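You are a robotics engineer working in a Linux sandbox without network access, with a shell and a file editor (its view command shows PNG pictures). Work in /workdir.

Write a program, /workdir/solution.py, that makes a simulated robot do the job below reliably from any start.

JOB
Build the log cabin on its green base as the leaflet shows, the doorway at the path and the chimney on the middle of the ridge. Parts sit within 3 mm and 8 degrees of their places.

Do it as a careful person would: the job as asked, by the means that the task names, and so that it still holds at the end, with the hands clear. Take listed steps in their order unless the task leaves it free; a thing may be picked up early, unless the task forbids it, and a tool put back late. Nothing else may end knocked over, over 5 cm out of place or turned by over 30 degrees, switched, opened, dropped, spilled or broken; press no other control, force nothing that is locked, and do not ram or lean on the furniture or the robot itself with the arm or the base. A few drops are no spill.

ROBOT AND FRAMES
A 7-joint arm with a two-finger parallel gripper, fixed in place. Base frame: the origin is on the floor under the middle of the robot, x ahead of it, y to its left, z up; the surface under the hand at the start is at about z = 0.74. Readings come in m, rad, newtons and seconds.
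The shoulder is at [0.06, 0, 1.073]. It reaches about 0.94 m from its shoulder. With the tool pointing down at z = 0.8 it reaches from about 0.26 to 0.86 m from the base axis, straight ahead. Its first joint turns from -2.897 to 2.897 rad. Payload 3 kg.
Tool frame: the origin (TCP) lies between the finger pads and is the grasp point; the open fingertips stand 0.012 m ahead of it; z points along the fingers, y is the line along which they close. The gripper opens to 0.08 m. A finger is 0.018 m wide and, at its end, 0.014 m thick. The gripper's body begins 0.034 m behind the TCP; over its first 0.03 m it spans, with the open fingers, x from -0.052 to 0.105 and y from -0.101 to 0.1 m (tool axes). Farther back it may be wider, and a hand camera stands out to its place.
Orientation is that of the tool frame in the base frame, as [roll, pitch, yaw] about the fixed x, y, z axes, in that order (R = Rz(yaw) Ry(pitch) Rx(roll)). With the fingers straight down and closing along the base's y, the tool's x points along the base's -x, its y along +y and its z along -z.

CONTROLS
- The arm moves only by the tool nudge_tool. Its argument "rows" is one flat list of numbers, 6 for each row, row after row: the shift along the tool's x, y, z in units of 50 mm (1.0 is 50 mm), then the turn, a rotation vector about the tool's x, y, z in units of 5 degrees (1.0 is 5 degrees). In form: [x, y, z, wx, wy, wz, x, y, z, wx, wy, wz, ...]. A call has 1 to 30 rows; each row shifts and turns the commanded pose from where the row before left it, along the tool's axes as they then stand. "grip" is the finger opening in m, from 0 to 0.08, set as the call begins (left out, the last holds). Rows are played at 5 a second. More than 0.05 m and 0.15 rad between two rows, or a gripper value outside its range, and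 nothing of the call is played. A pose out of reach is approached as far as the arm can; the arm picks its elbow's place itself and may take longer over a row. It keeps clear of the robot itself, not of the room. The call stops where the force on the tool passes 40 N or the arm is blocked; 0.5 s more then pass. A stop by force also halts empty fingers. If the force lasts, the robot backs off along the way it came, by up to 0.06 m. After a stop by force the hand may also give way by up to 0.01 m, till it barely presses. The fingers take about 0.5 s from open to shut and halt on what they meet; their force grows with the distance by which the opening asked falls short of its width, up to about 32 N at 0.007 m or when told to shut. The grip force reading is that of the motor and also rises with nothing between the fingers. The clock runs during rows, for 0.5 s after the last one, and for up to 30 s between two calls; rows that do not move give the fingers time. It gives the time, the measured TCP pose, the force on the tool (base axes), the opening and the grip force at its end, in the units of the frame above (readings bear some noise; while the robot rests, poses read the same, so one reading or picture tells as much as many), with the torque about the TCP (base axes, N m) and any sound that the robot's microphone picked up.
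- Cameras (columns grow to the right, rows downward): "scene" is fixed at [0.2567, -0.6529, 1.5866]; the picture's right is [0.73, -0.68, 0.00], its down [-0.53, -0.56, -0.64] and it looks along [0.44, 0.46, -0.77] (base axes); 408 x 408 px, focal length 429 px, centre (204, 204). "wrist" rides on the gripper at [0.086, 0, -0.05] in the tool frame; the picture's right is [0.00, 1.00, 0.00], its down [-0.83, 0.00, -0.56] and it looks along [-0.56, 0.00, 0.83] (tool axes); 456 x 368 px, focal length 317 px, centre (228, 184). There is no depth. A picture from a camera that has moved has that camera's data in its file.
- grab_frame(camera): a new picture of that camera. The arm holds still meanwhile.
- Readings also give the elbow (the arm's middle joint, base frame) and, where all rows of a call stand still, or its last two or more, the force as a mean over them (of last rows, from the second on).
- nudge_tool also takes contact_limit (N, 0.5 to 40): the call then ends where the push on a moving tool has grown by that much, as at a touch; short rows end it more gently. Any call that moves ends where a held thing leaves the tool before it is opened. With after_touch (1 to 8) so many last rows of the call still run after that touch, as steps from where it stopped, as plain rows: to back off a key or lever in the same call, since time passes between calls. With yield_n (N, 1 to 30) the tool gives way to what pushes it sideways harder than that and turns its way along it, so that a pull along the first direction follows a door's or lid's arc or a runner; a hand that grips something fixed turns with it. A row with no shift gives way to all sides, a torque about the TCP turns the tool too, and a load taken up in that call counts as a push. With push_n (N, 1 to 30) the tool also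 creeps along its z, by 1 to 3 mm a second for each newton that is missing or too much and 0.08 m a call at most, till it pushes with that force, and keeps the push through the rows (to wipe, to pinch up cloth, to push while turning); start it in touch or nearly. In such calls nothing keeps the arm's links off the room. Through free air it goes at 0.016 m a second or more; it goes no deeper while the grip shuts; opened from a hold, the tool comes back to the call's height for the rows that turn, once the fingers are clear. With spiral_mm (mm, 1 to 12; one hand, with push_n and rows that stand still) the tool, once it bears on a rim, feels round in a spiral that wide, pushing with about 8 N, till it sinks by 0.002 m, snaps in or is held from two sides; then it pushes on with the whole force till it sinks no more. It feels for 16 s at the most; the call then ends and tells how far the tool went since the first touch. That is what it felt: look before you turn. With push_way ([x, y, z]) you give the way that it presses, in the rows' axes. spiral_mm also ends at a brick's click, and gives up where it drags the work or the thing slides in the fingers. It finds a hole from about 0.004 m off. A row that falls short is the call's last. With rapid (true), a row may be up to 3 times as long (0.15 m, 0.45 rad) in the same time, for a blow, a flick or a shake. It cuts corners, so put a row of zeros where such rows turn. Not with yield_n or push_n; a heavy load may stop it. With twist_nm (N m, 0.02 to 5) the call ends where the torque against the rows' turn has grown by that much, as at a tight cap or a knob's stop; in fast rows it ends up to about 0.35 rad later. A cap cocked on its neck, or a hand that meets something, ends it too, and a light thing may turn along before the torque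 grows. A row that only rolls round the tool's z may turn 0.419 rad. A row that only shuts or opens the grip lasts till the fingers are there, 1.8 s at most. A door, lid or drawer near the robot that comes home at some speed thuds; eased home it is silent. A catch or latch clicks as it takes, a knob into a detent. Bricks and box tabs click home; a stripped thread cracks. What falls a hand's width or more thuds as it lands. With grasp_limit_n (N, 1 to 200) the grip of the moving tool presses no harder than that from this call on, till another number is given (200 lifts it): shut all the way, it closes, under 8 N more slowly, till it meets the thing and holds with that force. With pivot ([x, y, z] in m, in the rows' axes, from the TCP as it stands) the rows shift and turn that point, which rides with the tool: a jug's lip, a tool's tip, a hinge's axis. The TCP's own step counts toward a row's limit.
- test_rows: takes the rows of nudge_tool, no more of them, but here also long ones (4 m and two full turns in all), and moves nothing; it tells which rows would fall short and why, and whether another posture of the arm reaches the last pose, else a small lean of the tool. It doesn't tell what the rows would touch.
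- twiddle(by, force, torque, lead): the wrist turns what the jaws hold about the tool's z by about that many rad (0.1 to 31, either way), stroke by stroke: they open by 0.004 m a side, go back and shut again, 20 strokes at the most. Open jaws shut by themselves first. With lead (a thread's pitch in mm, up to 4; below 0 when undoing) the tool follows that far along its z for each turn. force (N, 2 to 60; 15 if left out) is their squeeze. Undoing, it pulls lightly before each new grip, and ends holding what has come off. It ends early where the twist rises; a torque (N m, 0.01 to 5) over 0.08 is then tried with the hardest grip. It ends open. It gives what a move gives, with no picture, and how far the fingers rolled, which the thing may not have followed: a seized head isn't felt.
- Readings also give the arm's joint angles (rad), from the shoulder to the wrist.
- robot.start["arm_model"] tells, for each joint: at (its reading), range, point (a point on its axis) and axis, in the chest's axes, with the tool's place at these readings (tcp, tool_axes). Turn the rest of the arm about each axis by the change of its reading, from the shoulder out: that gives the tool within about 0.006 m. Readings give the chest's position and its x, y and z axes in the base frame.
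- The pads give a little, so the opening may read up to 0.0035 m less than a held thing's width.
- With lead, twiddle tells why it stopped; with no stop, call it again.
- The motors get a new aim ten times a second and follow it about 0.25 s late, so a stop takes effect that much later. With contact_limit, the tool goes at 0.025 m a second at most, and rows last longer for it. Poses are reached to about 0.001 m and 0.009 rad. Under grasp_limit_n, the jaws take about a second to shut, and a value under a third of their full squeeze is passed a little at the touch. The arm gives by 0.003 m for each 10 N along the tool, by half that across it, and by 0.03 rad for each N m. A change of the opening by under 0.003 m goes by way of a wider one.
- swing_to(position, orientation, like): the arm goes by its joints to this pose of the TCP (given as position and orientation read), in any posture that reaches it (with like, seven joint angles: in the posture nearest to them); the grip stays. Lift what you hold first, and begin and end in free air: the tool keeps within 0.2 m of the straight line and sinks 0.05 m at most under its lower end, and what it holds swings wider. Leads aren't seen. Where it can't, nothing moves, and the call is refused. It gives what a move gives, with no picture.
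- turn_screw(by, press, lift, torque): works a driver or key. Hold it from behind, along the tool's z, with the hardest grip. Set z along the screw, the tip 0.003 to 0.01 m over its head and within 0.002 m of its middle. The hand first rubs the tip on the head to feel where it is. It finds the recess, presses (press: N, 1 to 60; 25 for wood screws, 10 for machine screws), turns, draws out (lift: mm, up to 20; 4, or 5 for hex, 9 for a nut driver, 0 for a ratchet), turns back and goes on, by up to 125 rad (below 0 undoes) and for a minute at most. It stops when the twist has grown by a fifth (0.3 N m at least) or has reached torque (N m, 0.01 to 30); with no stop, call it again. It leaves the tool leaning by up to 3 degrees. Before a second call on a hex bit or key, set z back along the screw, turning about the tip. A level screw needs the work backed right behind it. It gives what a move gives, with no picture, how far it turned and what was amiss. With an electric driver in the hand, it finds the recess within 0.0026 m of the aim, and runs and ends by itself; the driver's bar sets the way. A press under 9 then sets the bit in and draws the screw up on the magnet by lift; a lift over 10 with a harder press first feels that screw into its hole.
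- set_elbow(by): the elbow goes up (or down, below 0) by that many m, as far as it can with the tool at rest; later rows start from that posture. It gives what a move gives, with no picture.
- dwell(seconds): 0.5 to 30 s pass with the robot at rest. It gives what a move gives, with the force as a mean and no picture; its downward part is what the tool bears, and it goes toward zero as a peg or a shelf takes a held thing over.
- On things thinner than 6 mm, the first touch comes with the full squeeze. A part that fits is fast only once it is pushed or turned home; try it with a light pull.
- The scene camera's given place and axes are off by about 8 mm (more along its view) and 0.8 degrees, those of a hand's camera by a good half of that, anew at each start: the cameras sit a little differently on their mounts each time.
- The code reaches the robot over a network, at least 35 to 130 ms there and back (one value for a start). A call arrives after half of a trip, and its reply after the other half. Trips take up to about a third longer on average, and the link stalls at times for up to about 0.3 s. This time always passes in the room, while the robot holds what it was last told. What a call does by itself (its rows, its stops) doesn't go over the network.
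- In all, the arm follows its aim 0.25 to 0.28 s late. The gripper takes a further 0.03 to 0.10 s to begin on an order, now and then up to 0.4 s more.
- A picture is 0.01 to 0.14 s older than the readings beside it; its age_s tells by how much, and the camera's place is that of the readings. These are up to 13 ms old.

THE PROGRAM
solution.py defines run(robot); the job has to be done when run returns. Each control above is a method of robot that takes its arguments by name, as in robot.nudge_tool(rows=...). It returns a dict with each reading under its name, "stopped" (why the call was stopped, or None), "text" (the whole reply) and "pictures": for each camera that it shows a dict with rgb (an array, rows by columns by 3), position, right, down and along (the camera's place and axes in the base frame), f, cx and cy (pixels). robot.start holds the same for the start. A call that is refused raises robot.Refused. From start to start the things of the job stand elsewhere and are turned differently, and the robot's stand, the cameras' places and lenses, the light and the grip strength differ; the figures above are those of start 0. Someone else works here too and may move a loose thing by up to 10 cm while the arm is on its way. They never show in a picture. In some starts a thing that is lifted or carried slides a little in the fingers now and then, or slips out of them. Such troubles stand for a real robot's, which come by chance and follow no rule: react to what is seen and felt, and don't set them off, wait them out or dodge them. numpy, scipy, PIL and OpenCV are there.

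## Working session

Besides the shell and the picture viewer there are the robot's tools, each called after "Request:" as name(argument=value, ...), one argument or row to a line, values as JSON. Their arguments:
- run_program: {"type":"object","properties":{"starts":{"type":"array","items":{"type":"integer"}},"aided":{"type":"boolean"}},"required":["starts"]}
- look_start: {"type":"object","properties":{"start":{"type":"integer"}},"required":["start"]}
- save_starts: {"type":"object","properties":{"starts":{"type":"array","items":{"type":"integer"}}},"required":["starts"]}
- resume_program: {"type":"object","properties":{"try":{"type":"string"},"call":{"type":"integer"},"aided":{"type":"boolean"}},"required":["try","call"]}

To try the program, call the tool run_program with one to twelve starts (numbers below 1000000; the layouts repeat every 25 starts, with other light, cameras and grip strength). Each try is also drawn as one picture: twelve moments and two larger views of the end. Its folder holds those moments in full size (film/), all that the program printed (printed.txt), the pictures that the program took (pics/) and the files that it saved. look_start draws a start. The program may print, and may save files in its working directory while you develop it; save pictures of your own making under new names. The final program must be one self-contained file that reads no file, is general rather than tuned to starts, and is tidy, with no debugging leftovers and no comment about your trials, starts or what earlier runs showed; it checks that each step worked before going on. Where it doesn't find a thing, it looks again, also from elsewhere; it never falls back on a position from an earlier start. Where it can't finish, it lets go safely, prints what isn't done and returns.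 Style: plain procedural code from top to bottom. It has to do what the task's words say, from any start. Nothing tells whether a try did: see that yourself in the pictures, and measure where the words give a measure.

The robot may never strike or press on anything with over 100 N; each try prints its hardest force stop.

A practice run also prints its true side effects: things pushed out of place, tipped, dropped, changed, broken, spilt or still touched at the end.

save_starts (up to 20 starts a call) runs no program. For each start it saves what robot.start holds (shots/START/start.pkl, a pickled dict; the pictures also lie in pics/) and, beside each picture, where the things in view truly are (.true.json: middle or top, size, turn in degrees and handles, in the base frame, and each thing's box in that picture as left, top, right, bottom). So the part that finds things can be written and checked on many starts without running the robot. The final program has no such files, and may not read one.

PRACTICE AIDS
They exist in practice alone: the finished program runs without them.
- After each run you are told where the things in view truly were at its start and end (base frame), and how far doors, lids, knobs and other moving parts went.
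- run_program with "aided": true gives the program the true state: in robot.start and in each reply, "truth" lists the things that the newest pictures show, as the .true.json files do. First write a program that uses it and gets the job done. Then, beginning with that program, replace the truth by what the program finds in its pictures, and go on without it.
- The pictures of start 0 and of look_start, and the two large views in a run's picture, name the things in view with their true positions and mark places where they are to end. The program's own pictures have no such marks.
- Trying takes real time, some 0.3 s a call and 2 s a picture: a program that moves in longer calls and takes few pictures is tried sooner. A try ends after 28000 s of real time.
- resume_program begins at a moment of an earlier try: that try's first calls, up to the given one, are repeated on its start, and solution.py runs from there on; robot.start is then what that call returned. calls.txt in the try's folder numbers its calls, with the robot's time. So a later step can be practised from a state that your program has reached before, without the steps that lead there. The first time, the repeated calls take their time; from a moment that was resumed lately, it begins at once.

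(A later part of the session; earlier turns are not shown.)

View /workdir/runs/042_start113/film.png

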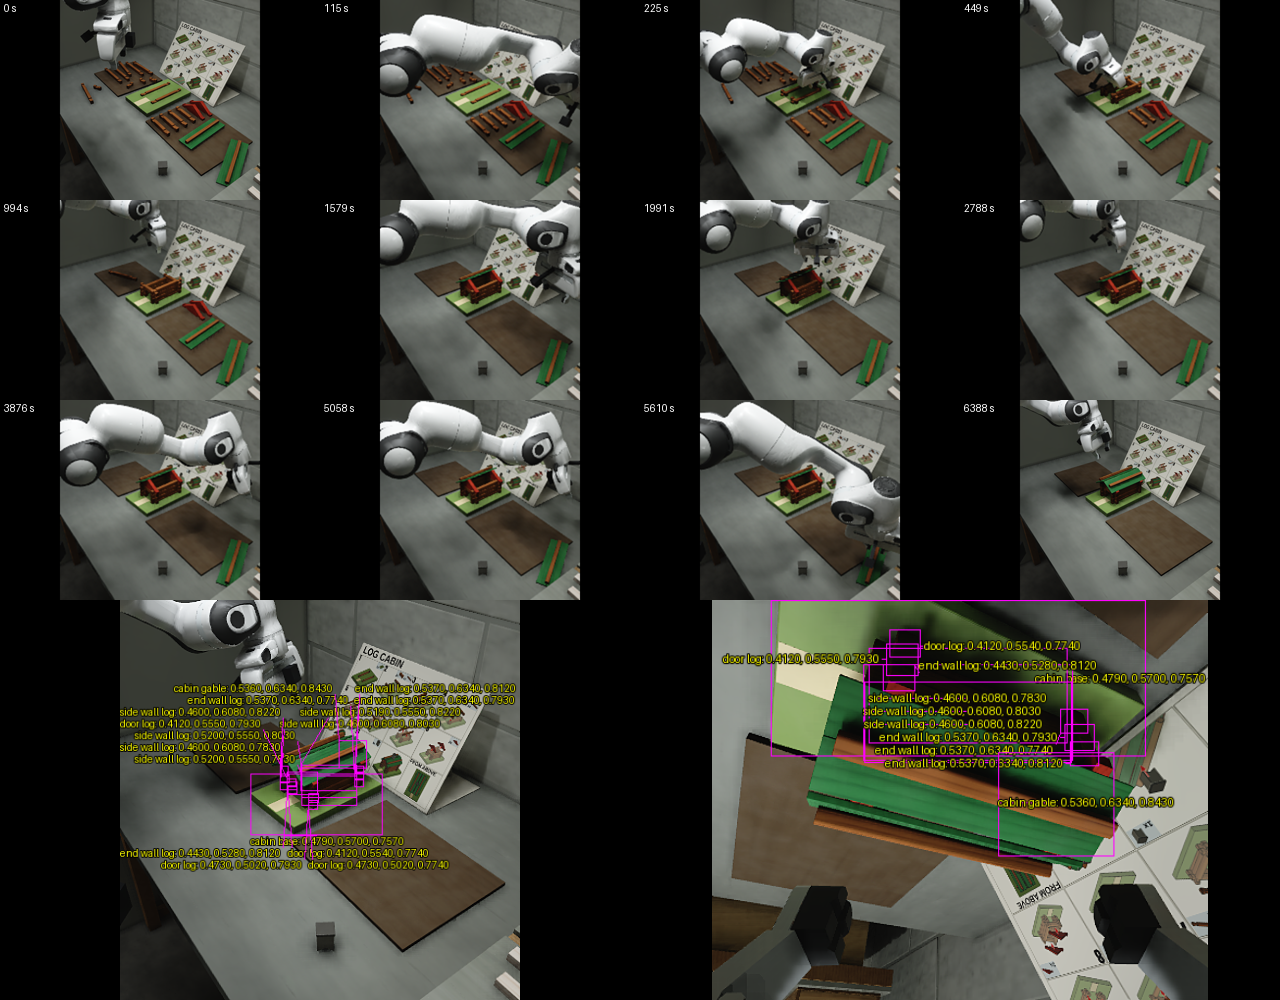

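```bash
cd /workdir && sed -n 75,240p src/20_arm.py; cat src/55_survey.py src/40_base.py
```

```text
            local = apply(inverse(thing["pose"]), points)
            least = min([least] + [outside(solid, local).min() for solid in shape["hull"]])
    return least


def hand_points(world, opening):
    """Points on the hand and on the part that it holds, in the tool frame."""
    points = [HAND_BODY, finger_points(opening)]
    if world["held"]:
        load = apply(world["hold"], world["held"]["shape"]["samples"][::5, 0])
        points += [load, load - SAG * world["aim"][2, :3]]
    return np.vstack(points)


def play(world, path, **options):
    """Moves the tool through the poses, one a row. Tells whether it went all the way."""
    path = [pose for a, b in zip([world["aim"]] + path, path) for pose in straight(a, b, 0.049, 0.148)]
    for first in range(0, len(path), 30):
        poses = [world["aim"]] + path[first:first + 30]
        steps = np.array([step_between(a, b) for a, b in zip(poses, poses[1:])])
        rows = steps / np.repeat([0.05, 5 * DEG], 3)
        reading = world["robot"].nudge_tool(rows=rows.round(6).ravel().tolist(), **options)
        world.update(reading=reading, tool=tool_pose(reading), aim=poses[-1])
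        distance, angle = gap_between(world["tool"], world["aim"])
        log("   FORCE", reading["clock"], reading["stopped"], reading["wrist_force"], world["tool"][:3, 3] / MM) if reading["stopped"] and "changed by" not in reading["stopped"] and "left" not in reading["stopped"] else 0
        if reading["stopped"] or distance > 8 * MM or angle > 3 * DEG:
            world["aim"] = world["tool"]
            return False
    return True


def straight(start, goal, pace=0.03, angle=0.1):
    """Poses along a straight line, at most one pace and one angle apart."""
    step = step_between(start, goal)
    count = int(max(np.linalg.norm(step[:3]) / pace, np.linalg.norm(step[3:]) / angle)) + 1
    return [stepped(start, step * (k + 1) / count) for k in range(count)]


def polar(pose):
    """A tool pose as bearing, radius, height, turn about the vertical and lean (two numbers)."""
    lean = np.cross((0, 0, -1), pose[:3, 2])
    lean *= np.arccos(np.clip(-pose[2, 2], -1, 1)) / max(np.linalg.norm(lean), 1e-9)
    bearing = heading(pose[:3, 3])
    yaw = wrap(heading(-(turn(*-lean) @ pose)[:3, 0]), bearing + 45 * DEG)
    return np.array([bearing, np.hypot(*pose[:2, 3]), pose[2, 3], yaw, lean[0], lean[1]])


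def sweep(start, goal):
    """Poses on an arc round the robot. The wrist turns the way its joint allows, and only while the hand leans little."""
    ends = [polar(start), polar(goal)]
    raised = [np.r_[end[:4], end[4:] / max(np.linalg.norm(end[4:]) / (32 * DEG), 1)] for end in ends]
    path = []
    for first, last in zip(ends[:1] + raised, raised + ends[1:]):
        change = last - first
        way = np.linalg.norm([change[0] * max(first[1], last[1]), change[1], change[2]])
        count = np.ceil(max(way / 0.045, (abs(change[3]) + np.linalg.norm(change[4:])) / 0.14))
        for bearing, radius, z, yaw, lean_x, lean_y in np.linspace(first, last, int(count) + 1)[1:]:
            path.append(shift(radius * np.cos(bearing), radius * np.sin(bearing), z)
                        @ turn(lean_x, lean_y) @ turn(z=yaw) @ DOWN)
    return path or [goal]


def drawn_in(world, pose):
    """The pose, moved towards or away from the robot as far as the arm's length asks for."""
    outward = pose[:2, 3] / np.linalg.norm(pose[:2, 3])
    for _ in range(60):
        stretch = arm_posture(world, pose)[0]
        if 0.23 < stretch < 0.711:
            break
        pose = shift(*outward * np.sign(0.5 - stretch) * 3 * MM) @ pose
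    return pose


def route(world, goal, opening):
    """The lowest way to the goal that keeps the hand and its load clear."""
    start = world["aim"]
    points = hand_points(world, max(opening, world["reading"]["gripper_width"]))
    floor = world["table"] + (0 if world["held"] else 44) * MM
    best, best_room = None, -np.inf
    for height in start[2, 3] + np.arange(0, 0.3, 0.015):
        up, over = (drawn_in(world, shift(z=max(0, height - pose[2, 3])) @ pose) for pose in (start, goal))
        across = [drawn_in(world, pose) for pose in sweep(up, over)]
        checks = [apply(pose, points) for a, b in zip([up] + across, across) for pose in straight(a, b, 0.016)]
        room = min(min(clearance(world, check), check[:, 2].min() - floor) for check in checks)
        if room > best_room + MM:
            best, best_room = straight(start, up) + [up] + across + [over] + straight(over, goal), room
        if room > 14 * MM:
            break
    return best


def take_reading(world, reading):
    world.update(reading=reading, tool=tool_pose(reading), aim=tool_pose(reading))


def shoulder_twist(world):
    return abs(world["reading"]["joint angles"][0] - heading(world["tool"][:3, 3]))


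def wound_up(world):
    """Whether the shoulder or the wrist has turned over, which brings it near its limits."""
    return shoulder_twist(world) > 1.5 or abs(world["reading"]["joint angles"][4]) > 2.1


def unwind(world):
    """Brings the arm, high over the table, back into a posture with the elbow up."""
    bearing = heading(world["base"]["pose"][:3, 3])
    rest = turn(z=bearing) @ shift(0.5, 0, world["table"] + 0.38) @ DOWN
    above = shift(z=(rest - world["aim"])[2, 3]) @ world["aim"]
    play(world, [drawn_in(world, pose) for pose in straight(world["aim"], above)])
    play(world, route(world, rest, 0))
    if world["tool"][2, 3] > rest[2, 3] - 0.12:
        try:
            take_reading(world, world["robot"].set_elbow(by=0.2))
            take_reading(world, world["robot"].swing_to(
                position=rest[:3, 3].tolist(), orientation=Rotation.from_matrix(rest[:3, :3]).as_euler("xyz").tolist(),
                like=[bearing, 0, 0, 2.2, 0, 1.2, -0.8]))
        except world["robot"].Refused:
            log("   REFUSED swing", np.array(world["reading"]["joint angles"]))
            print("The arm keeps its posture.")
    log("   unwound", np.array(world["reading"]["joint angles"]))


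def travel(world, goal, **options):
    """Goes to the goal with the elbow up, unwinding the arm where that is needed. Tells whether it got there."""
    for second_time in (False, True):
        if second_time or wound_up(world):
            unwind(world)
        elif shoulder_twist(world) > 0.5 and not world["held"]:
            log("   elbow", np.array(world["reading"]["joint angles"]), world["tool"][:3, 3] / MM, world["reading"]["clock"], quiet=True)
            take_reading(world, world["robot"].set_elbow(by=0.1))
            log("   elbow", np.array(world["reading"]["joint angles"]), world["tool"][:3, 3] / MM, world["reading"]["clock"], quiet=True)
        arrived = play(world, route(world, goal, options.get("grip", 0)), **options)
        log("   SHORT", np.array(world["reading"]["joint angles"]), world["tool"][:3, 3] / MM, (world["reading"]["stopped"] or "")[:40], quiet=arrived)
        if world["reading"]["stopped"] or arrived and not wound_up(world):
            break
    return arrived


def steer(world, goal, points, tolerance):
    """Corrects the aim until these points of the tool frame stand where the goal puts them."""
    for _ in range(8):
        errors = (apply(world["tool"], points) - apply(goal, points)) * (1, 1, 0.5)
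        if np.linalg.norm(errors, axis=1).max() < tolerance:
            break
        if not play(world, [stepped(world["aim"], 0.6 * step_between(world["tool"], goal))]):
            return False
    return True


def slide(world, way, pace, **options):
    """Shifts the aim in a straight line."""
    return play(world, straight(world["aim"], shift(*way) @ world["aim"], pace), **options)


def set_grip(world, opening):
    play(world, [world["aim"]] * 4, grip=opening)
    return world["reading"]["gripper_width"]
def gone(world, part, views):
    """Whether the views show that the loose part is no longer where it was."""
    hiders = hulls(neighbours(world, part["shape"], part["pose"][:3, 3], part))
    points = apply(part["pose"], part["shape"]["samples"][::9, 0])
    showing = [view for view in views if in_sight(view, points, hiders).mean() > 0.7]
    if not showing:
        return False
    score, pose = best_fit(world, part["kind"], [part["pose"]], showing, (4, 2), part)
    log("   gone", part["kind"], part["pose"][:3, 3] / MM, round(score, 2), quiet=score > 0.4 and gap_between(part["pose"], pose)[0] < 3 * MM)
    return score < 0.4 or gap_between(part["pose"], pose)[0] > 3 * MM


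def find_parts(world, views):
    """Brings the loose parts up to date. Missing ones are sought on the table, where they were last, and on the cabin."""
    lost = [part for part in world["loose"] if part["doubted"] or gone(world, part, views)]
    for part in lost:
        forget(world, part)
    lost += [make_thing(kind, world["base"]["pose"] @ place) for kind, place in STEPS[len(world["built"]):][:1]]
    for height in [10 * MM] + [place[2, 3] + 17 * MM for _, place in STEPS[:len(world["built"])][-1:]]:
        plan = make_plan(world, views, height, [world["workbench"]])
        for kind in ("roof panel", "gable", "side log", "end log", "door log"):
            if missing(world, kind):
                find_coloured(world, views, plan, kind)
        if missing(world, "chimney"):
            find_chimney(world, views, plan)
        for part in lost:
            if missing(world, part["kind"]):
                guesses = [part["pose"], shift(z=4.5 * MM) @ part["pose"]]
                note_part(world, part["kind"], *best_fit(world, part["kind"], guesses, views, (8, 5, 3, 2)))
        if all_found(world):
            return


def forget(world, part):
    for pile in ("loose", "built"):
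        world[pile] = others(world[pile], part)


def all_found(world):
    return not any(missing(world, kind) for kind in LIES)


def survey(world, yaw, distance):
    """Pictures of the whole table."""
    room = world["room"]
    places = ((-0.1, 0.14), (-0.1, 0.38), (-0.24, 0.28), (-0.4, 0.38), (-0.4, 0.14), (-0.4, -0.14),
              (-0.4, -0.42), (-0.24, -0.34), (-0.1, -0.42), (-0.1, -0.14))
    return [look(world, apply(room, (x, y, 0)), distance, heading(room[:3, 0]) + yaw, 14 * DEG) for x, y in places]


def search(world, place):
    """Takes stock of the parts round the place, and looks farther afield as long as any is missing."""
    place = np.r_[place[:2], world["table"]]
    views = []
    for yaw, distance in ((0, 0.3), (80, 0.32), (160, 0.36), (-70, 0.4)):
        views.append(look(world, place, distance, heading(place) + yaw * DEG, 16 * DEG))
        debug(world, "search", views[-1])
        if len(views) > 1:
            find_parts(world, views)
            if all_found(world):
                return
    for yaw, distance in ((70, 0.3), (-20, 0.34)):
        if not all_found(world):
            find_parts(world, survey(world, yaw * DEG, distance))
# ---------------------------------------------------------------- the base and the leaflet

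def spot_base(view, height):
    """The two rough poses of the base that fit its lawn in the view, the one with the path in place first."""
    lawn = cv2.morphologyEx((view["maps"]["lawn"] > 0.5).astype(np.uint8), cv2.MORPH_OPEN, np.ones((3, 3)))
    contours = cv2.findContours(lawn, cv2.RETR_EXTERNAL, cv2.CHAIN_APPROX_NONE)[0]
    for contour in sorted(contours, key=cv2.contourArea, reverse=True)[:3]:
        points = unproject(view, contour[:, 0].astype(float), height)
        (x, y), sides, angle = cv2.minAreaRect((points[:, :2] / MM).astype(np.float32))
        if 235 < max(sides) < 330 and 140 < min(sides) < 225:
            yaw = angle * DEG + (np.pi / 2 if sides[1] > sides[0] else 0)
            poses = [shift(x * MM, y * MM, height) @ turn(z=yaw + flip) @ shift(15 * MM) for flip in (0, np.pi)]
            path = grid(np.arange(-135, -90, 5), (-8, 0, 8), (0,)) * MM
            return sorted(poses, key=lambda pose: pick_pixels(lawn, project(view, apply(pose, path))[None]).mean())
    return []


def move_base(world, pose):
    """Notes a new pose of the base, with all that stands on it."""
    change = pose @ inverse(world["base"]["pose"])
    for thing in [world["base"]] + world["built"]:
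        thing["pose"] = change @ thing["pose"]


def fit_base(world, views, reaches):
    move_base(world, fit(SHAPES["base"], world["base"]["pose"], views, reaches,
                         leeway(30, 30, 0.001, 0.0001, 0.0001, 10), hulls(world["built"] + world["loose"])))


def base_misfit(world, view, hiders=()):
    """The share of the well-lit lawn in the view that is not where the base's noted pose puts it."""
    lawn = SHAPES["base"]["hull"][:1], world["base"]["pose"]
    rest = SHAPES["base"]["solids"][1:], world["base"]["pose"]
    free = unexplained(view, view["fingers"] + list(hiders) + hulls([world["leaflet"]] + world["loose"]))
    covered = (unexplained(view, [lawn]) == 1) | (unexplained(view, [rest] + hulls(world["built"])) == 0)
    lit = view["light"] > np.percentile(view["light"], 80) - 0.7
    on, off = (cv2.erode(mask.astype(np.uint8) & free, np.ones((13, 13))) & lit for mask in (~covered, covered))
    lacking, stray = (cv2.morphologyEx(mask & (view["maps"][colour] > 0.5), cv2.MORPH_OPEN, np.ones((5, 5)))
                      for mask, colour in ((on, "bare"), (off, "lawn")))
    return (lacking.sum() + stray.sum()) / (on.sum() + stray.sum() + 1000)


def new_world(robot):
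    start = robot.start
    tool = tool_pose(start)
    picture = start["pictures"]["wrist"]
    cast = colour_cast([picture["rgb"]])
    return {"robot": robot, "reading": start, "tool": tool, "aim": tool, "table": 0.74,
            "shoulder": np.add(start["chest position"], start["arm_model"]["point"][1]),
            "cast": cast, "lens": inverse(tool) @ make_view(picture, cast)["camera"], "mount": np.eye(4),
            "room": shift(0.85, 0, 0.74), "base": make_thing("base", shift(0.7, 0, 0.74 + LAWN * MM)),
            "leaflet": make_thing("leaflet", shift(0.85, 0, 0.74)),
            "workbench": make_thing("workbench", shift(0.85, -0.54, 0.74)),
            "boards": [], "loose": [], "built": [], "held": None, "hold": None, "failed": [], "doubt": None}


def fit_leaflet(world, views, sideways):
    """Finds the leaflet's pose as the one whose rim has bright paper inside it: first its foot, then its sides."""
    up, left = np.array([0.495, 0, 0.869]) * MM, np.array([0, MM, 0])
    rim = [(y * left, up) for y in range(-200, 201, 25)]
    rim += [(rise * up + side * 210 * left, -side * left) for rise, side in product(range(10, 160, 20), (-1, 1))]
    x, y, z = np.transpose([point + depth * inward for depth in (2, 4, -2, -6) for point, inward in rim])
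    for ahead, aside, most_yaw, scale in ((90, 0, 12, 1), (12, sideways, 4, 1), (24, sideways / 3, 8, 0.2)):
        pose = world["leaflet"]["pose"]
        steps = scale * grid(np.arange(-ahead, ahead + 1, 3) * MM, np.arange(-aside, aside + 1, 3) * MM,
                             np.arange(-most_yaw, most_yaw + 1) * DEG)
        cos, sin = np.cos(steps[:, 2:]), np.sin(steps[:, 2:])
        points = np.stack([steps[:, :1] + cos * x - sin * y, steps[:, 1:2] + sin * x + cos * y, 0 * cos + z], -1)
        points = apply(pose, points.reshape(-1, 3))
        scores = -np.linalg.norm(steps, axis=1)
        for view in views:
            light = np.log(view["smooth"].min(2) + 10)
            free = np.pad(unexplained(view, view["fingers"] + hulls([world["base"]]))[1:-1, 1:-1], 1)
            pixels = project(view, points).reshape(len(steps), -1, 2)
            shade, seen = (pick_pixels(image, pixels).reshape(len(steps), -1, len(rim)) for image in (light, free))
            inner, outer = shade[:, :2].mean(1), shade[:, 2:].max(1)
            marks = ramp(inner - outer, 0.02, 0.2) * ramp(inner - np.percentile(light, 99), -0.9, -0.35)
            scores += ((marks - (0.35 if aside else 0)) * seen.min(1)).sum(1)
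        best = steps[np.argmax(scores)]
        world["leaflet"]["pose"] = pose @ shift(*best[:2]) @ turn(z=best[2])
```

```bash
cd /workdir && cat src/50_find.py src/80_run.py
```

```text
# ---------------------------------------------------------------- finding the loose parts

FAR_REACH = (14, 9, 6, 4, 2)    # how far (px) edges are sought in each round of a fit from a rough guess
CELL = 2 * MM
PLAN_X = np.arange(-280, 96) * CELL
PLAN_Y = np.arange(-330, 270) * CELL


def ground(world, points, things=()):
    """Height of the table, or of the highest board, lawn or other given thing, under each point."""
    heights = np.zeros(len(points))
    level = points * (1, 1, 0) + (0, 0, world["table"])
    far = 1000
    for solids, pose in [(SHAPES["base"]["hull"][:1], world["base"]["pose"])] + hulls(world["boards"] + list(things)):
        back = inverse(pose)
        hits = first_hit(solids, apply(back, (0, 0, world["table"] + far)), apply(back, level))
        heights = np.maximum(heights, far * (1 - hits))
    return world["table"] + heights


def make_plan(world, views, height, hiders=()):
    """A plan of the table at a height over the ground: its points, and where and how well each view shows them."""
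    xs, ys = (axis[::2] + CELL / 2 for axis in (PLAN_X, PLAN_Y))
    points = apply(world["room"], grid(xs, ys, (0,)))
    points[:, 2] = ground(world, points) + height
    hiders = hulls([world["leaflet"], world["base"]] + world["built"] + list(hiders))
    layers = []
    for view in views:
        rays = view["camera"][:3, 3] - points
        beyond = points - rays * min(height, 10 * MM) / rays[:, 2:]
        weight = in_sight(view, beyond, hiders) * (rays[:, 2] / np.linalg.norm(rays, axis=1)) ** 6
        layers.append(np.c_[project(view, points), weight].reshape(len(xs), -1, 3))
    return {"points": cv2.resize(points.reshape(len(xs), -1, 3), None, fx=2, fy=2), "layers": layers}


def plan_map(plan, images):
    """The images, one for each of the plan's views, merged into one seen from above."""
    total, weights = 0, 1e-4
    for image, layer in zip(images, plan["layers"]):
        layer = cv2.resize(layer, None, fx=2, fy=2)
        total, weights = total + pick_pixels(image, layer[..., :2]) * layer[..., 2], weights + layer[..., 2]
    return (total / weights).astype(np.float32)


def missing(world, kind):
    """How many parts of this kind are neither built in nor found."""
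    return sum(step == kind for step, _ in STEPS) - sum(thing["kind"] == kind for thing in world["loose"] + world["built"])


def find_workbench(world, views):
    """Finds the line where the grey table ends on the right, and from that the table's middle."""
    grey = plan_map(make_plan(world, views, 0), [view["maps"]["grey"] for view in views])
    lines = grid(np.arange(-0.645, -0.5, MM), np.arange(-0.15, 0.15, 0.003))
    rows = np.nonzero((PLAN_X > -0.52) & (PLAN_X < -0.05))[0][::4]
    cells = np.dstack(np.broadcast_arrays((lines[:, :1] + lines[:, 1:] * PLAN_X[rows] - PLAN_Y[0]) / CELL, rows))
    y, yaw = lines[np.argmax((pick_pixels(grey, cells + (1.5, 0)) - pick_pixels(grey, cells - (1.5, 0))).sum(1))]
    world["workbench"]["pose"] = world["room"] @ shift(y=y) @ turn(z=yaw)
    world["room"] = world["workbench"]["pose"] @ shift(y=HALF_TABLE)


def find_boards(world, views):
    plan = make_plan(world, views, BOARD * MM, [world["workbench"]])
    brown = plan_map(plan, [view["maps"]["board"] for view in views]) > 0.6
    brown = cv2.morphologyEx(brown.astype(np.uint8), cv2.MORPH_OPEN, np.ones((5, 5)))
    count, labels = cv2.connectedComponents(cv2.dilate(brown, np.ones((21, 21))))
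    for label in range(1, count):
        points = plan["points"][(labels == label) & (brown > 0)]
        (x, y), (length, width), angle = cv2.minAreaRect((points[:, :2] / MM).astype(np.float32))
        if min(length, width) > 150:
            slab = [box(-length / 2, length / 2, -width / 2, width / 2, -BOARD, 0, "board")]
            pose = shift(x * MM, y * MM, world["table"] + BOARD * MM) @ turn(z=angle * DEG)
            world["boards"].append({"kind": "board", "shape": make_shape(slab, slab, ()), "pose": pose})


def level_pose(world, shape, place, yaw, lie):
    """The shape in this lie, on the ground as high as it is at the place."""
    rise = ground(world, place[None])[0] - apply(lie, shape["corners"])[:, 2].min()
    return shift(*place[:2], rise) @ turn(z=yaw) @ lie


def resting(world, shape, pose, things=()):
    """The pose in which the shape comes to rest, tilted where it lies across an edge or on the things."""
    points = apply(pose, shape["samples"][:, 0])
    arms = points - pose[:3, 3]
    rise, about_x, about_y = linprog((1, 0, 0), np.c_[-np.ones(len(arms)), -arms[:, 1], arms[:, 0]],
                                     points[:, 2] - ground(world, points, things),
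                                     bounds=[(-1, 1), (-0.3, 0.3), (-0.3, 0.3)]).x
    return shift(*pose[:3, 3] + (0, 0, rise)) @ turn(about_x, about_y) @ shift(*-pose[:3, 3]) @ pose


def neighbours(world, shape, place, ignore=None):
    """The base and the parts, as far as they lie near the shape at this place."""
    return [thing for thing in [world["base"]] + world["loose"] + world["built"] if thing is not ignore
            and np.linalg.norm((thing["pose"][:3, 3] - place)[:2]) < shape["radius"] + thing["shape"]["radius"] + 0.05]


def footprint(shape, turning):
    """A pattern that answers to the shape, seen from above, with a free margin round it."""
    half = int(shape["radius"] / CELL) + 6
    inside = np.zeros((2 * half + 1, 2 * half + 1), np.uint8)
    corners = cv2.convexHull(np.round(8 * (apply(turning, shape["corners"])[:, 1::-1] / CELL + half)).astype(np.int32))
    cv2.fillConvexPoly(inside, corners, 1, shift=3)
    near, far = (cv2.dilate(inside, cv2.getStructuringElement(cv2.MORPH_ELLIPSE, (k, k))) for k in (3, 11))
    return (inside / inside.sum() - 0.6 * (far - near) / (far - near).sum()).astype(np.float32)


def candidates(world, plan, image, shape):
    """Places and yaws where the plan's image looks like the shape, the best first."""
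    best, yaws = np.zeros((2, *image.shape), np.float32)
    for yaw in np.arange(0, np.pi, 5 * MM / shape["radius"]):
        answer = cv2.filter2D(image, -1, footprint(shape, turn(z=yaw)), borderType=cv2.BORDER_CONSTANT)
        yaws[answer > best] = yaw + heading(world["room"][:3, 0])
        best = np.maximum(best, answer)
    peaks = (best == cv2.dilate(best, np.ones((7, 7)))) & (best > 0.25)
    order = np.argsort(-best[peaks])
    return zip(plan["points"][peaks][order], yaws[peaks][order])


def buried(shape, pose, things):
    """The share of the shape's edges that lie inside the things."""
    points, _, normals_a, normals_b = shape["samples"][::2].transpose(1, 0, 2)
    points = apply(pose, points - 2 * MM * (normals_a + normals_b))
    return sum(np.mean(outside(solid, apply(inverse(thing["pose"]), points)) < -MM)
               for thing in things for solid in thing["shape"]["solids"])


def best_fit(world, kind, guesses, views, reaches, ignore=None):
    """The score and the pose with which a part of this kind fits the views best, starting from each guess."""
    shape = SHAPES[kind]
    views = [view for view in views if in_sight(view, apply(guesses[0], shape["samples"][::9, 0])).mean() > 0.2]
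    around = neighbours(world, shape, guesses[0][:3, 3], ignore)
    fits = [fit_closely(shape, guess, views, reaches, leeway(20, 20, 2.5, 2, 2, 15, inverse(guess)), hulls(around))
            for k, guess in enumerate(guesses) if not any(np.allclose(guess, other, atol=MM) for other in guesses[:k])]
    return max(((score - 2 * buried(shape, pose, around), pose) for score, pose in fits), key=lambda entry: entry[0])


def note_part(world, kind, score, pose):
    """Adds a loose part if its fit is good enough. Tells whether it did."""
    seen = score > (0.72 if kind == "chimney" else 0.5)
    log("   seen" if seen else "   miss", kind, pose[:3, 3] / MM, round(score, 2), quiet=score < 0.4 or seen and score > 0.65 and not world["built"])
    if seen:
        world["loose"].append(make_thing(kind, pose))
    return seen


def leaning_fit(world, kind, rough, yaw, views):
    """The best fit near the rough pose for a part that may lean on something at any angle."""
    shape, place = SHAPES[kind], rough[:3, 3]
    views = sorted(views, key=lambda view: np.linalg.norm(project(view, place[None]) - view["centre"]))[:3]
    lies = [turn(y=pitch * DEG) @ turn(x=roll * DEG) for pitch in (0, 15, -15, 30, -30, 50, -50)
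            for roll in range(0, 180 if "log" in kind else 360, 30) if abs(pitch) * shape["radius"] < 3.5]
    pose = best_fit(world, kind, [rough] + [level_pose(world, shape, place, yaw, lie) for lie in lies], views, FAR_REACH)[1]
    for _ in range(2):
        nearby = [shift(z=rise * MM) @ pose @ turn(*np.array(tilt) * DEG)
                  for rise in (0, 6, -6) for tilt in ((0, 0), (15, 0), (-15, 0), (0, 7), (0, -7))]
        nearby += [pose @ shift(share * shape["radius"]) for share in (0.15, -0.15, 0.3, -0.3)]
        score, pose = best_fit(world, kind, nearby, views, FAR_REACH[1:])
    return score, pose


def find_coloured(world, views, plan, kind):
    """Adds the missing parts of this kind that the views show."""
    shape, colour = SHAPES[kind], SHAPES[kind]["colours"][0]
    alike = hulls(world["loose"] + [part for part in world["built"] if part["shape"]["colours"][0] == colour])
    image = plan_map(plan, [view["maps"][colour] * unexplained(view, alike) for view in views])
    known, misses = len(world["loose"]), 0
    for place, yaw in candidates(world, plan, image, shape):
        if missing(world, kind) == 0 or misses > 5:
            break
        if all(outside(solid, apply(inverse(pose), place[None])) > 7 * MM
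               for solids, pose in hulls(world["loose"][known:]) for solid in solids):
            guesses = [level_pose(world, shape, place, yaw, lie) for lie in LIES[kind]]
            guesses += [resting(world, shape, guess, things)
                        for things in ([], neighbours(world, shape, place)) for guess in guesses]
            fits = [best_fit(world, kind, guesses + [shift(*place) @ turn(z=yaw)], views, FAR_REACH)]
            if 0.3 + 0.02 * misses < fits[0][0] < 0.65:
                fits.append(leaning_fit(world, kind, fits[0][1], yaw, views))
                log("   leaning", kind, round(fits[0][0], 2), round(fits[1][0], 2), fits[1][1][2, :3])
            misses += not note_part(world, kind, *max(fits, key=lambda entry: entry[0]))


def grey_edges(world, view):
    """Sharp edges of grey surfaces that belong to no known thing."""
    mask = unexplained(view, hulls(world["loose"] + world["built"] + [world["leaflet"]]))
    for thing in world["boards"] + [world["base"]]:
        off = unexplained(view, hulls([thing]))
        mask &= off | cv2.erode(1 - off, np.ones((17, 17)))
    fine = abs(cv2.GaussianBlur(view["light"], (0, 0), 0.8) - cv2.GaussianBlur(view["light"], (0, 0), 2.5))
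    return ramp(fine, 0.015, 0.08) * cv2.erode(np.float32(view["maps"]["grey"]) * mask, np.ones((3, 3)))


def chimney_guesses(world, views, place):
    """The poses near the place in which the chimney's outline runs along the most edges."""
    shape = SHAPES["chimney"]
    views = [view for view in views if in_sight(view, place[None])[0]]
    steps = grid(np.arange(-24, 25, 1.5), np.arange(-24, 25, 1.5), (0,)) * MM
    found = []
    for lie, last in zip(LIES["chimney"], (180, 180, 360, 360)):
        found += [scan(shape, level_pose(world, shape, place, yaw * DEG, lie), views, steps) for yaw in range(0, last, 12)]
    found.sort(key=lambda entry: -entry[0])
    return [guess for _, pose in found[:5] for guess in (pose, resting(world, shape, pose))]


def find_chimney(world, views, plan):
    """Adds the chimney, which is as grey as the table, if the views show it."""
    image = plan_map(plan, [grey_edges(world, view) for view in views])
    image = cv2.GaussianBlur(image, (0, 0), 9)
    xx, xy, yy = (cv2.Sobel(image, -1, 2 - k, k) * 20 for k in range(3))
    spots = -(xx + yy) / 2 - np.hypot((xx - yy) / 2, xy)
    rows, columns = np.nonzero((spots == cv2.dilate(spots, np.ones((15, 15)))) & (spots > 0.005))
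    for k in np.argsort(-spots[rows, columns])[:6]:
        guesses = chimney_guesses(world, views, plan["points"][rows[k], columns[k]])
        if note_part(world, "chimney", *best_fit(world, "chimney", guesses, views, (4, 3, 2))):
            return
# ---------------------------------------------------------------- the job

def view_base(world, ahead, distance, yaw, tilt):
    away = world["room"][:3, 0]
    return look(world, world["base"]["pose"][:3, 3] + ahead * away, distance, heading(away) + yaw * DEG, tilt * DEG)


def sight_base(world):
    """Finds the base roughly from high above. Gives the view that shows it, or None."""
    last = world["base"]["pose"]
    for yaw, distance in ((0, 0.38), (0, 0.5), (60, 0.5), (-60, 0.5)):
        view = view_base(world, 0, distance, yaw, 18)
        poses = spot_base(view, last[2, 3])
        if poses:
            move_base(world, min(poses, key=lambda pose: gap_between(pose, last)[1]) if world["built"] else poses[0])
            fit_base(world, [view], (10, 6, 3))
            return view
    return None


def place_room(world):
    """Finds the base in a wide picture, and puts the leaflet and the workbench where they stand to it."""
    picture = world["robot"].start["pictures"]["scene"]
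    view = make_view(picture, colour_cast([picture["rgb"]]))
    for bearing in (0, 35, -35, None):
        poses = spot_base(view, world["table"] + LAWN * MM)
        if poses or bearing is None:
            break
        view = look(world, apply(turn(z=bearing * DEG), (0.55, 0, world["table"])), 0.45, bearing * DEG, 10 * DEG)
    if poses:
        middle = poses[0] @ shift(-15 * MM, 0, -LAWN * MM)
        world["base"]["pose"] = poses[0]
        world["room"] = middle @ turn(z=np.pi * (middle[:2, 0] @ middle[:2, 3] < 0)) @ shift(0.17)
        world["leaflet"]["pose"] = world["room"].copy()
        world["workbench"]["pose"] = world["room"] @ shift(y=0.04 - HALF_TABLE)


def find_base(world):
    """Finds the base, and on it the camera's true seat on the hand. Gives the views of it, or None."""
    place_room(world)
    for _ in range(4):
        views = [sight_base(world)]
        if not views[0]:
            continue
        fit_leaflet(world, views, 0)
        world["room"] = world["leaflet"]["pose"].copy()
        for stance in ((0, 0.25, 80, 28), (-0.06, 0.15, 170, 22), (0.06, 0.15, 20, 46),
                       (0, 0.25, -80, 28), (-0.06, 0.15, 0, 10)):
            views.append(view_base(world, *stance))
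            fit_mount(world, views, (16, 10, 6, 3, 2))
        log("cal", np.array([[base_misfit(world, view), agreement(SHAPES["base"], world["base"]["pose"], [view])] for view in views]).T.ravel())
        if all(base_misfit(world, view) < 0.03 or agreement(SHAPES["base"], world["base"]["pose"], [view]) > 0.7
               for view in views):
            world["table"] = world["base"]["pose"][2, 3] - LAWN * MM
            world["room"][2, 3] = world["leaflet"]["pose"][2, 3] = world["table"]
            return views
        world["mount"] = np.eye(4)
        world["base"]["pose"][2, 3] = world["table"] + LAWN * MM
    return None


def follow_base(world):
    """Finds the base anew, in case it has been moved."""
    view = sight_base(world)
    if view:
        fit_base(world, [view, view_base(world, 0, 0.27, -80, 28), view_base(world, 0, 0.27, 80, 28)], (10, 6, 3, 2))
    debug(world, "FOLLOW", view, "base", world["base"]["pose"])


def clear_doubt(world):
    """Searches the place where something may have changed, if there is one."""
    if world["doubt"] is not None:
        search(world, world["doubt"])
        world["doubt"] = None


def in_place(world, number, views):
    """Refits the built part with this number to the views. Tells whether it is where the leaflet has it."""
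    part = world["built"][number]
    goal = world["base"]["pose"] @ STEPS[number][1]
    goal = min((goal @ alike for alike in part["shape"]["alike"]), key=lambda pose: gap_between(pose, part["pose"])[1])
    part["score"], pose = best_fit(world, part["kind"], [goal, part["pose"], shift(z=4.5 * MM) @ goal], views, (8, 5, 3, 2), part)
    debug(world, "check", views[-1], part["kind"], pose, goal, part["score"], views[0], quiet=number < len(world["built"]) - 1)
    if part["score"] < 0.45:
        return False
    part["pose"] = pose
    distance, angle = gap_between(goal, pose)
    lifted = (apply(pose, part["shape"]["corners"]) - apply(goal, part["shape"]["corners"]))[:, 2].max()
    return distance < 2.4 * MM and angle < 6 * DEG and lifted < 3 * MM


def check_cabin(world):
    """Looks whether the base and the newest parts are in place. Parts that are not count as loose again."""
    views = [snap(world)] if world["doubt"] is None else []
    for yaw in (80, -80, 0):
        views.append(view_base(world, 0, 0.27 + 0.004 * len(world["built"]), yaw, 28))
        if yaw == 80 and base_misfit(world, views[-1]) > 0.03:
            follow_base(world)
            views, world["doubt"] = [snap(world)], world["base"]["pose"][:3, 3]
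        clear_doubt(world)
        wrong = [number for number in range(len(world["built"]))[-3:] if not in_place(world, number, views)]
        if not wrong:
            return
    world["loose"] += [part for part in world["built"][wrong[0]:] if part["score"] >= 0.45]
    world["built"] = world["built"][:wrong[0]]
    if not all_found(world):
        world["doubt"] = world["base"]["pose"][:3, 3]
    log("   WRONG", wrong)


def build(world):
    """Moves parts until the cabin stands, no move is left, or too many moves have gone into one step."""
    moves = [0] * len(STEPS)
    while len(world["built"]) < len(STEPS) and max(moves) < 24:
        moves[len(world["built"])] += 1
        clear_doubt(world)
        move = plan_move(world)
        if move is None:
            world.update(loose=[dict(part, doubted=True) for part in world["loose"]], failed=[])
            find_parts(world, survey(world, 0, 0.34))
            search(world, world["base"]["pose"][:3, 3])
            move = plan_move(world)
        if move is None:
            return
        log(len(world["built"]), move["part"]["kind"], "t", world["reading"]["clock"], "from", move["part"]["pose"][:3, 3] / MM, move["part"]["pose"][2, :3], *(["stroke", (move["path"][-1] - move["path"][0])[:3, 3] / MM, move["path"][0][:3, 2]] if "path" in move else ["grasp", move["grasp"]["pose"][:3, 3] / MM, move["grasp"]["pose"][:3, 2], round(move["opening"] / MM), move["goal"][2, :3], move["final"]]))
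        if "path" in move:
            stroke(world, move)
        elif pick_up(world, move) and (not deliver(world, move) or move["final"]):
            check_cabin(world)


def take_stock(world):
    """Finds the base, its surroundings and the parts. Tells whether the base is there."""
    base_views = find_base(world)
    if base_views is None:
        return False
    views = survey(world, 0, 0.36)
    fit_leaflet(world, base_views + views, 180)
    find_workbench(world, views)
    find_boards(world, views)
    find_parts(world, views)
    debug(world, "survey", views + base_views)
    if not all_found(world):
        find_parts(world, survey(world, 70 * DEG, 0.3))
    log("found", len(world["loose"]), "mount", step_between(np.eye(4), world["mount"]) / U, world["base"]["pose"][:3, 3] / MM)
    return True


def run(robot):
    world = new_world(robot)
    try:
        if take_stock(world):
            build(world)
            view_base(world, 0, 0.35, 80, 28)
        else:
            print("The base was not found.")
    except robot.Refused as refusal:
        print("A move was refused:", refusal)
        log("REFUSED", traceback.format_exc())
        if world["held"]:
            let_go(world)
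    debug(world, "finish", None)
    if len(world["built"]) == len(STEPS):
        print("The cabin is built.")
    else:
        print("Not done. Still to be placed:", ", ".join(kind for kind, _ in STEPS[len(world["built"]):]))
```

```bash
cd /workdir && cat src/60_plan.py
```

```text
# ---------------------------------------------------------------- choosing the next move

HOVER = 50 * MM     # the hand takes its close look from this far back
MOST_LEAN = 58 * DEG
FINGER_REACH = 0.938    # from the shoulder to the farthest spot on the table that the fingertips can press
BY_ENDS = turn(z=np.pi / 2)


def lean(poses):
    """Angle between the fingers and straight down."""
    return np.arccos(np.clip(-poses[..., 2, 2], -1, 1))


def both_ways(*angles):
    return sorted({sign * angle for angle in angles for sign in (1, -1)})


def along(*offsets, z=0):
    return [(x, 0, z) for x in offsets]


SQUARE = [(pitch, 0) for pitch in both_ways(0, 10, 20, 30, 40, 45, 50)]
ASKEW = list(product(both_ways(0, 20, 30), both_ways(8, 15, 21)))
STEEP = [(pitch, 0) for pitch in both_ways(60, 90, 125, 135, 180)]


def grasps(kind, frame, width, centres, depths, leans, cost=0):
    """Tool poses on a part. The fingers close along the frame's y; the first centre and depth are the best.

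    A grasp is steady enough to build with if it is square, nearly upright, and shows the camera the part's end.
    The slack is what a grasp needs in extra opening where it is askew.
    """
    found, shape = [], SHAPES[kind]
    for centre, depth, (pitch, roll) in product(centres, depths, leans):
        square = shift(*np.array(centre) * MM) @ frame @ turn(y=pitch * DEG) @ shift(z=depth * MM) @ DOWN
        x, _, z = apply(inverse(square), shape["samples"][:, 0]).T
        covered = TIP - z[abs(x) < 9 * MM].min()
        pose = square @ shift(z=TIP - covered / 2) @ turn(x=roll * DEG) @ shift(z=covered / 2 - TIP)
        slack = covered * np.sin(abs(roll) * DEG)
        room = [min(outside(solid, apply(pose, points)).min() for solid in shape["hull"])
                for points in (HAND_BODY, finger_points((width + 5) * MM + slack))]
        x, _, z = apply(inverse(pose), shape["corners"]).T
        if room[0] > 10 * MM and room[1] > 0.5 * MM and covered > (3.9 + width / 2 * np.sin(abs(roll) * DEG)) * MM:
            found.append({"pose": pose, "square": square, "width": width * MM, "slack": slack,
                          "steady": cost == roll == 0 and lean(pose) < 21 * DEG and (x + 0.07 * z).max() < 78 * MM,
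                          "cost": cost + np.linalg.norm(np.subtract(centre, centres[0])) / 25
                          + abs(depth - depths[0]) / 4 + abs(pitch) / 15 + abs(roll) / 5})
    return found


GRASPS = {
    "side log": grasps("side log", UPRIGHT, 14, along(-20, -35, -50, 0, 20, 50, 80), (6, 9, 12, 14.5), SQUARE + ASKEW)
    + grasps("side log", ON_SIDE, 19, along(-20, -50, 0, 20, 50), (8, 11, 14.5), SQUARE + ASKEW),
    "end log": grasps("end log", UPRIGHT, 14, along(0, -10, 10, -20, 20, -50, 50), (6, 9, 12, 14.5), SQUARE + ASKEW)
    + grasps("end log", ON_SIDE, 19, along(0, -10, 10, -20, 20), (8, 11, 14.5), SQUARE + ASKEW),
    "door log": grasps("door log", BY_ENDS, 42, along(0), (6, 8, 11, 14.5), SQUARE + STEEP)
    + grasps("door log", UPRIGHT, 14, along(0, -14, 14), (6, 9, 12), SQUARE + ASKEW + STEEP, cost=2)
    + grasps("door log", ON_SIDE, 19, along(-14, 14), (8, 11), SQUARE + ASKEW, cost=4),
    "gable": grasps("gable", UPRIGHT, 14, along(0) + along(-20, 20, z=-6) + along(-40, 40, z=-10), (7, 12, 17),
                    SQUARE + ASKEW)
    + grasps("gable", ON_SIDE, APEX, along(0), (12, 10, 15), SQUARE + ASKEW),
    "roof panel": grasps("roof panel", UPRIGHT, 13, along(-28, -45, 0, 25, 50, -70, 70, z=5), (7, 9.5, 12, 14),
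                         SQUARE + ASKEW)
    + grasps("roof panel", OVERTURNED @ BY_ENDS, 11, along(55.5, z=-8.5), (11.2,), [(10, 0), (-10, 0)])
    + grasps("roof panel", OVERTURNED @ BY_ENDS, 11, along(55.5, z=-15.2), (11,), [(80, 0), (-80, 0)]),
    "chimney": grasps("chimney", BY_ENDS, 27, along(0, z=14), (3, 7), SQUARE + ASKEW + STEEP)
    + grasps("chimney", UPRIGHT, 30, along(0, z=14), (3, 7), SQUARE + ASKEW + STEEP)
    + grasps("chimney", BY_ENDS, 24, along(0, z=-10), (5, 8), STEEP, cost=1)
    + grasps("chimney", UPRIGHT, 28, along(0, z=-14), (5, 8), STEEP, cost=1),
}

# The ways to set a part down for a better grasp, the most helpful first. From a slight tilt it rights itself.
HELPFUL_LIES = {
    "side log": [UPRIGHT, ON_END, ON_SIDE],
    "end log": [UPRIGHT, ON_END, ON_SIDE],
    "door log": [UPRIGHT, turn(x=15 * DEG), ON_SIDE, ON_END],
    "gable": [UPRIGHT],
    "roof panel": [UPRIGHT, turn(x=70 * DEG)],
    "chimney": [UPRIGHT, turn(x=10 * DEG), turn(y=10 * DEG), ON_SIDE, ON_END, OVERTURNED],
}

# Parts that cannot be righted from lying flat are first propped like this on the edge of a board (y points off it).
PROPPED = {
    "gable": shift(0, 16.5 * MM, -BOARD * MM) @ turn(x=62 * DEG) @ shift(0, 7.1 * MM, APEX / 2 * MM),
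    "roof panel": shift(0, 18 * MM, -BOARD * MM) @ turn(x=136 * DEG) @ shift(0, 32.3 * MM, 1.5 * MM),
}


def hand_fits(world, pose, opening, part):
    """Whether the hand can come to this pose and leave it again, and has not failed there before."""
    way = [pose @ shift(z=-back) for back in (0, HOVER / 2, HOVER)]
    return (all(reachable(world, step) for step in way)
            and all(clearance(world, apply(step, finger_points(opening)) + (0, 0, MM), part) > 1.4 * MM
                    and clearance(world, apply(step, HAND_BODY), part) > 4 * MM for step in way)
            and all(abs(apply(pose, HAND_BODY) - apply(failed, HAND_BODY)).max() > 8 * MM for failed in world["failed"]))


def best_access(world, part, poses, grasp, gaps):
    """The easiest way to have the grasp on the part at one of the poses: cost, pose and opening."""
    options = [(np.inf, None, None)]
    for pose in (pose @ alike for pose in poses for alike in part["shape"]["alike"]):
        if lean(pose @ grasp["pose"]) < MOST_LEAN:
            stretch, twist = arm_posture(world, pose @ grasp["pose"])[:2]
            cost = ramp(stretch, 0.67, 0.71) + ramp(abs(twist - 45 * DEG), 90 * DEG, 150 * DEG)
            for rank, opening in enumerate(grasp["width"] + grasp["slack"] + np.array(gaps) * MM):
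                if cost + 0.5 * rank < options[-1][0] and hand_fits(world, pose @ grasp["pose"], opening, part):
                    options.append((cost + 0.5 * rank, pose, opening))
    return options[-1]


def within_reach(world, part, pose, choices):
    """Those of the grasps with which the arm reaches the part at this pose, with the hand above the table. Cheapest first."""
    tools = (pose @ np.array(part["shape"]["alike"]))[:, None] @ np.array([grasp["pose"] for grasp in choices])
    heights = tools[..., 2, :3] @ HAND_BODY.T + tools[..., 2, 3:]
    possible = reachable(world, tools) & (lean(tools) < MOST_LEAN) & (heights.min(-1) > world["table"])
    return sorted(compress(choices, possible.any(0)), key=lambda grasp: grasp["cost"])


def taking(world, part, pose, grasp):
    return best_access(world, part, [pose], grasp, (5,) if grasp["slack"] else (20, 12, 7))


def best_move(world, parts, goals, choices):
    """The easiest way to bring one of the parts to one of the goals with one of the grasps, or None."""
    best, least = None, np.inf
    for grasp in sorted(choices, key=lambda grasp: grasp["cost"]):
        if grasp["cost"] >= least:
            break
        for part in parts:
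            coming, start, opening = taking(world, part, part["pose"], grasp)
            if grasp["cost"] + coming < least:
                leaving, goal, _ = best_access(world, part, goals, grasp, (4,) if grasp["slack"] else (8,))
                if grasp["cost"] + coming + leaving < least:
                    least = grasp["cost"] + coming + leaving
                    best = {"part": part, "grasp": grasp, "start": start, "opening": opening, "goal": goal, "final": False}
    return best


def free_spots(world, part):
    """Level places with room for the part and the hand, the best first."""
    spots = apply(world["room"], grid(np.arange(-0.48, -0.1, 0.02), np.arange(-0.4, 0.38, 0.02), (0,)))
    spots[:, 2] = ground(world, spots)
    taken = np.vstack([apply(thing["pose"], thing["shape"]["samples"][::9, 0])
                       for thing in [world["base"]] + others(world["loose"], part)])
    room = np.linalg.norm(spots[:, None, :2] - taken[:, :2], axis=2).min(1) - part["shape"]["radius"]
    room = np.minimum(room, 0.08)
    for angle in np.arange(12) * np.pi / 6:
        rim = spots + apply(turn(z=angle), (part["shape"]["radius"] + 8 * MM, 0, 0))
        room[abs(ground(world, rim) - spots[:, 2]) > MM] -= 0.02
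    costs = (0.08 * np.linalg.norm(spots - part["pose"][:3, 3], axis=1) - room
             + 0.3 * np.maximum(abs(np.linalg.norm(spots[:, :2], axis=1) - 0.58) - 0.08, 0))
    chosen = []
    for spot in spots[np.argsort(costs)]:
        if len(chosen) < 4 and all(np.linalg.norm(spot - other) > 0.08 for other in chosen):
            chosen.append(spot)
    return chosen


def spare_poses(world, part, lie):
    """The part in this lie on the free spots, turned every way, those across the arm's line first."""
    yaws = (np.array(sorted(np.arange(-180, 180, 22.5), key=abs)) - 90) * DEG
    return [level_pose(world, part["shape"], spot, heading(spot) + yaw, lie) for spot in free_spots(world, part) for yaw in yaws]


def plan_aside(world, part, lies):
    """A move that brings the part to a free spot, in the first of the lies from which it can be righted. Or None."""
    takes = [grasp for grasp in within_reach(world, part, part["pose"], GRASPS[part["kind"]])
             if taking(world, part, part["pose"], grasp)[2]]
    later = dict(world, loose=others(world["loose"], part))
    for rank, lie in enumerate(lies if takes else []):
        for goal in spare_poses(world, part, lie):
            move = best_move(world, [part], [goal], within_reach(world, part, goal, takes))
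            if move and (lie[2, 2] > 0.3 or plan_aside(later, dict(part, pose=goal), lies[:rank])):
                return move
    return None


def plan_raise(world, part):
    """A stroke in which the pad of one finger tips a leaning gable on to its foot, or None."""
    pose = max((part["pose"] @ alike for alike in part["shape"]["alike"]), key=lambda pose: pose[2, 1])
    tilt = np.arctan2(pose[2, 1], pose[2, 2])
    if part["kind"] != "gable" or not 20 * DEG < tilt < 72 * DEG:
        return None
    hinge = pose @ shift(0, -7.1 * MM, -APEX / 2 * MM)
    arc = [apply(hinge @ turn(x=-angle), (0, 0, APEX * MM)) for angle in np.arange(0, tilt - 12 * DEG, 3 * DEG)]
    upright = hinge @ turn(x=-tilt)
    back = -5 * MM * upright[:3, 1]
    for roll, flip in product((12, 0), (0, np.pi)):
        hand = upright @ turn(x=roll * DEG) @ shift(0, WIDE_OPEN / 2, TIP - 4 * MM) @ turn(z=flip) @ DOWN
        path = [shift(*point - hinge[:3, 3]) @ hand for point in [arc[0] + back] + arc + [arc[-1] + back]]
        if all(hand_fits(world, tool, WIDE_OPEN, part) for tool in (path[0], path[-2])):
            return {"part": part, "path": path, "opening": WIDE_OPEN, "options": {"contact_limit": 8}}
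    return None


def plan_righting(world, part):
    return plan_aside(world, part, HELPFUL_LIES[part["kind"]]) or plan_raise(world, part)


def plan_prop(world, part):
    """A move that props a fallen part on the nearest edge of a board from where it can be righted, or None."""
    if part["kind"] not in PROPPED:
        return None
    goals = [board["pose"] @ turn(z=side * np.pi / 2) @ shift(offset, board["shape"]["corners"][:, 1 - side % 2].max())
             @ PROPPED[part["kind"]] for board, side, offset in product(world["boards"], range(4), (0, -0.05, 0.05))]
    for goal in sorted(goals, key=lambda goal: gap_between(goal, part["pose"])[0]):
        if clearance(world, apply(shift(z=5 * MM) @ goal, part["shape"]["samples"][::5, 0]), part) > 2 * MM:
            move = best_move(world, [part], [goal], GRASPS[part["kind"]])
            if move and plan_righting(dict(world, loose=others(world["loose"], part)), dict(part, pose=goal)):
                return move
    return None


def drag_ways(world, part, spots):
    """The ways on which the part, pressed at one of the spots, can slide round other things, brushing them at most.

    Gives the cost and the shifts of each way, the cheapest first.
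    """
    axis = np.arange(-25, 26) * 10 * MM
    shifts = grid(axis, axis, (0,))
    points = (apply(part["pose"], part["shape"]["samples"][::3, 0]) + shifts[:, None]).reshape(-1, 3)
    x, y, _ = apply(inverse(world["room"]), points).T
    rise = ground(world, points, others([world["leaflet"]] + world["loose"] + world["built"], part)) - points[:, 2]
    overlap = (rise > 5 * MM).reshape(len(shifts), -1).mean(1)
    overlap[((abs(y) > HALF_TABLE - 5 * MM) | (x < -0.53)).reshape(len(shifts), -1).any(1)] = 1
    overlap[np.linalg.norm(spots + shifts[:, None] - world["shoulder"], axis=2).min(1) > FINGER_REACH] = 1
    room = distance_transform_edt(overlap.reshape(len(axis), -1) == 0).ravel()
    links = KDTree(shifts).sparse_distance_matrix(KDTree(shifts), 15 * MM).tocsr()
    tolls = 12 + 20 / (room + 0.4) + 2000 * overlap
    costs, before = dijkstra(links.multiply(tolls), indices=len(shifts) // 2, return_predecessors=True)
    ways = {}
    for cell in np.argsort(costs):
        ways[cell] = ways.get(before[cell], []) + [shifts[cell]]
    return [(costs[cell], way) for cell, way in ways.items() if overlap[cell] < 0.1 and len(way) > 2]


def pressing_pose(world, part, spot, way):
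    """A tool pose with the shut fingertips on the part over the spot, from which they can go the way. Or None."""
    for pitch, yaw in product((0, 20, 35, 45, -20, -35, -45), (0, 15, -15, 30, -30, 60, -60, 90, -90, 120, 150, 180)):
        tool = turn(z=heading(spot) + yaw * DEG) @ turn(y=-pitch * DEG) @ DOWN
        tool = shift(*spot - apply(tool, (9 * MM * np.sign(pitch), 0, TIP))) @ tool
        tips = apply(tool, finger_points(0))
        tool = shift(z=(ground(world, tips, [part]) - tips[:, 2]).max()) @ tool
        if all(hand_fits(world, shift(*step) @ tool, 0, part) for step in way):
            return tool
    return None


def plan_drag(world, part):
    """A stroke in which the fingertips draw the part the first stretch of the way to where it is easy to grasp. Or None."""
    end = max(part["shape"]["corners"][:, 0].max() - 35 * MM, 0)
    spots = apply(part["pose"], along(*sorted(both_ways(0, 0.5 * end, end), key=abs)))
    best, least = None, np.inf
    for cost, way in drag_ways(world, part, spots)[:800:2]:
        ends = [shift(*step) @ part["pose"] for step in way[-2:]]
        cost += next((grasp["cost"] for grasp in within_reach(world, part, ends[1], GRASPS[part["kind"]])
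                      if cost + grasp["cost"] < least and all(taking(world, part, end, grasp)[2] for end in ends)), np.inf)
        for count, spot in product((13, 9, 5), spots) if cost < least else ():
            corners = way[:count][:-1:2] + way[:count][-1:]
            tool = pressing_pose(world, part, spot, corners)
            if tool is not None:
                poses = [shift(*step) @ tool for step in corners]
                path = [tool] * 6 + [pose for a, b in zip(poses, poses[1:]) for pose in straight(a, b, 3 * MM)]
                options = {"push_n": 4, "push_way": (-tool[2, :3]).tolist(), "contact_limit": 12}
                best, least = {"part": part, "path": path, "opening": 0, "options": options}, cost
                break
    return best


def distance_between(first, second, lift=0.0):
    """Least distance from the first thing, lifted by so much, to the second."""
    points = apply(inverse(second["pose"]) @ shift(z=lift) @ first["pose"], first["shape"]["samples"][:, 0])
    return min(outside(solid, points).min() for solid in second["shape"]["hull"])


def uncovered(world, parts):
    """Those of the parts that have no loose part lying on them."""
    return [part for part in parts
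            if all(distance_between(part, other, 10 * MM) > -3 * MM for other in others(world["loose"], part))]


def plan_move(world):
    """The next move: the next part to its place, or else one that makes room for that. None if there is none."""
    kind, place = STEPS[len(world["built"])]
    site = make_thing("site", world["base"]["pose"])
    in_the_way = [part for part in world["loose"] if distance_between(part, site) < 0]
    wanted = in_the_way or [part for part in world["loose"] if part["kind"] == kind]
    if len(in_the_way) < 2 and all(part["kind"] == kind for part in wanted):
        steady = [grasp for grasp in GRASPS[kind] if grasp["steady"]]
        move = best_move(world, uncovered(world, wanted), [world["base"]["pose"] @ place], steady)
        if move:
            return dict(move, final=True)
    crowding = [part for part in world["loose"]
                if any(distance_between(part, other) < 30 * MM for other in others(wanted, part))]
    for part in uncovered(world, wanted + crowding + (world["built"][-1:] if in_the_way else [])):
        move = plan_righting(world, part) or plan_prop(world, part)
        if move:
            return move
    for part in uncovered(world, wanted + crowding):
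        move = plan_drag(world, part)
        if move:
            return move
    return None
```

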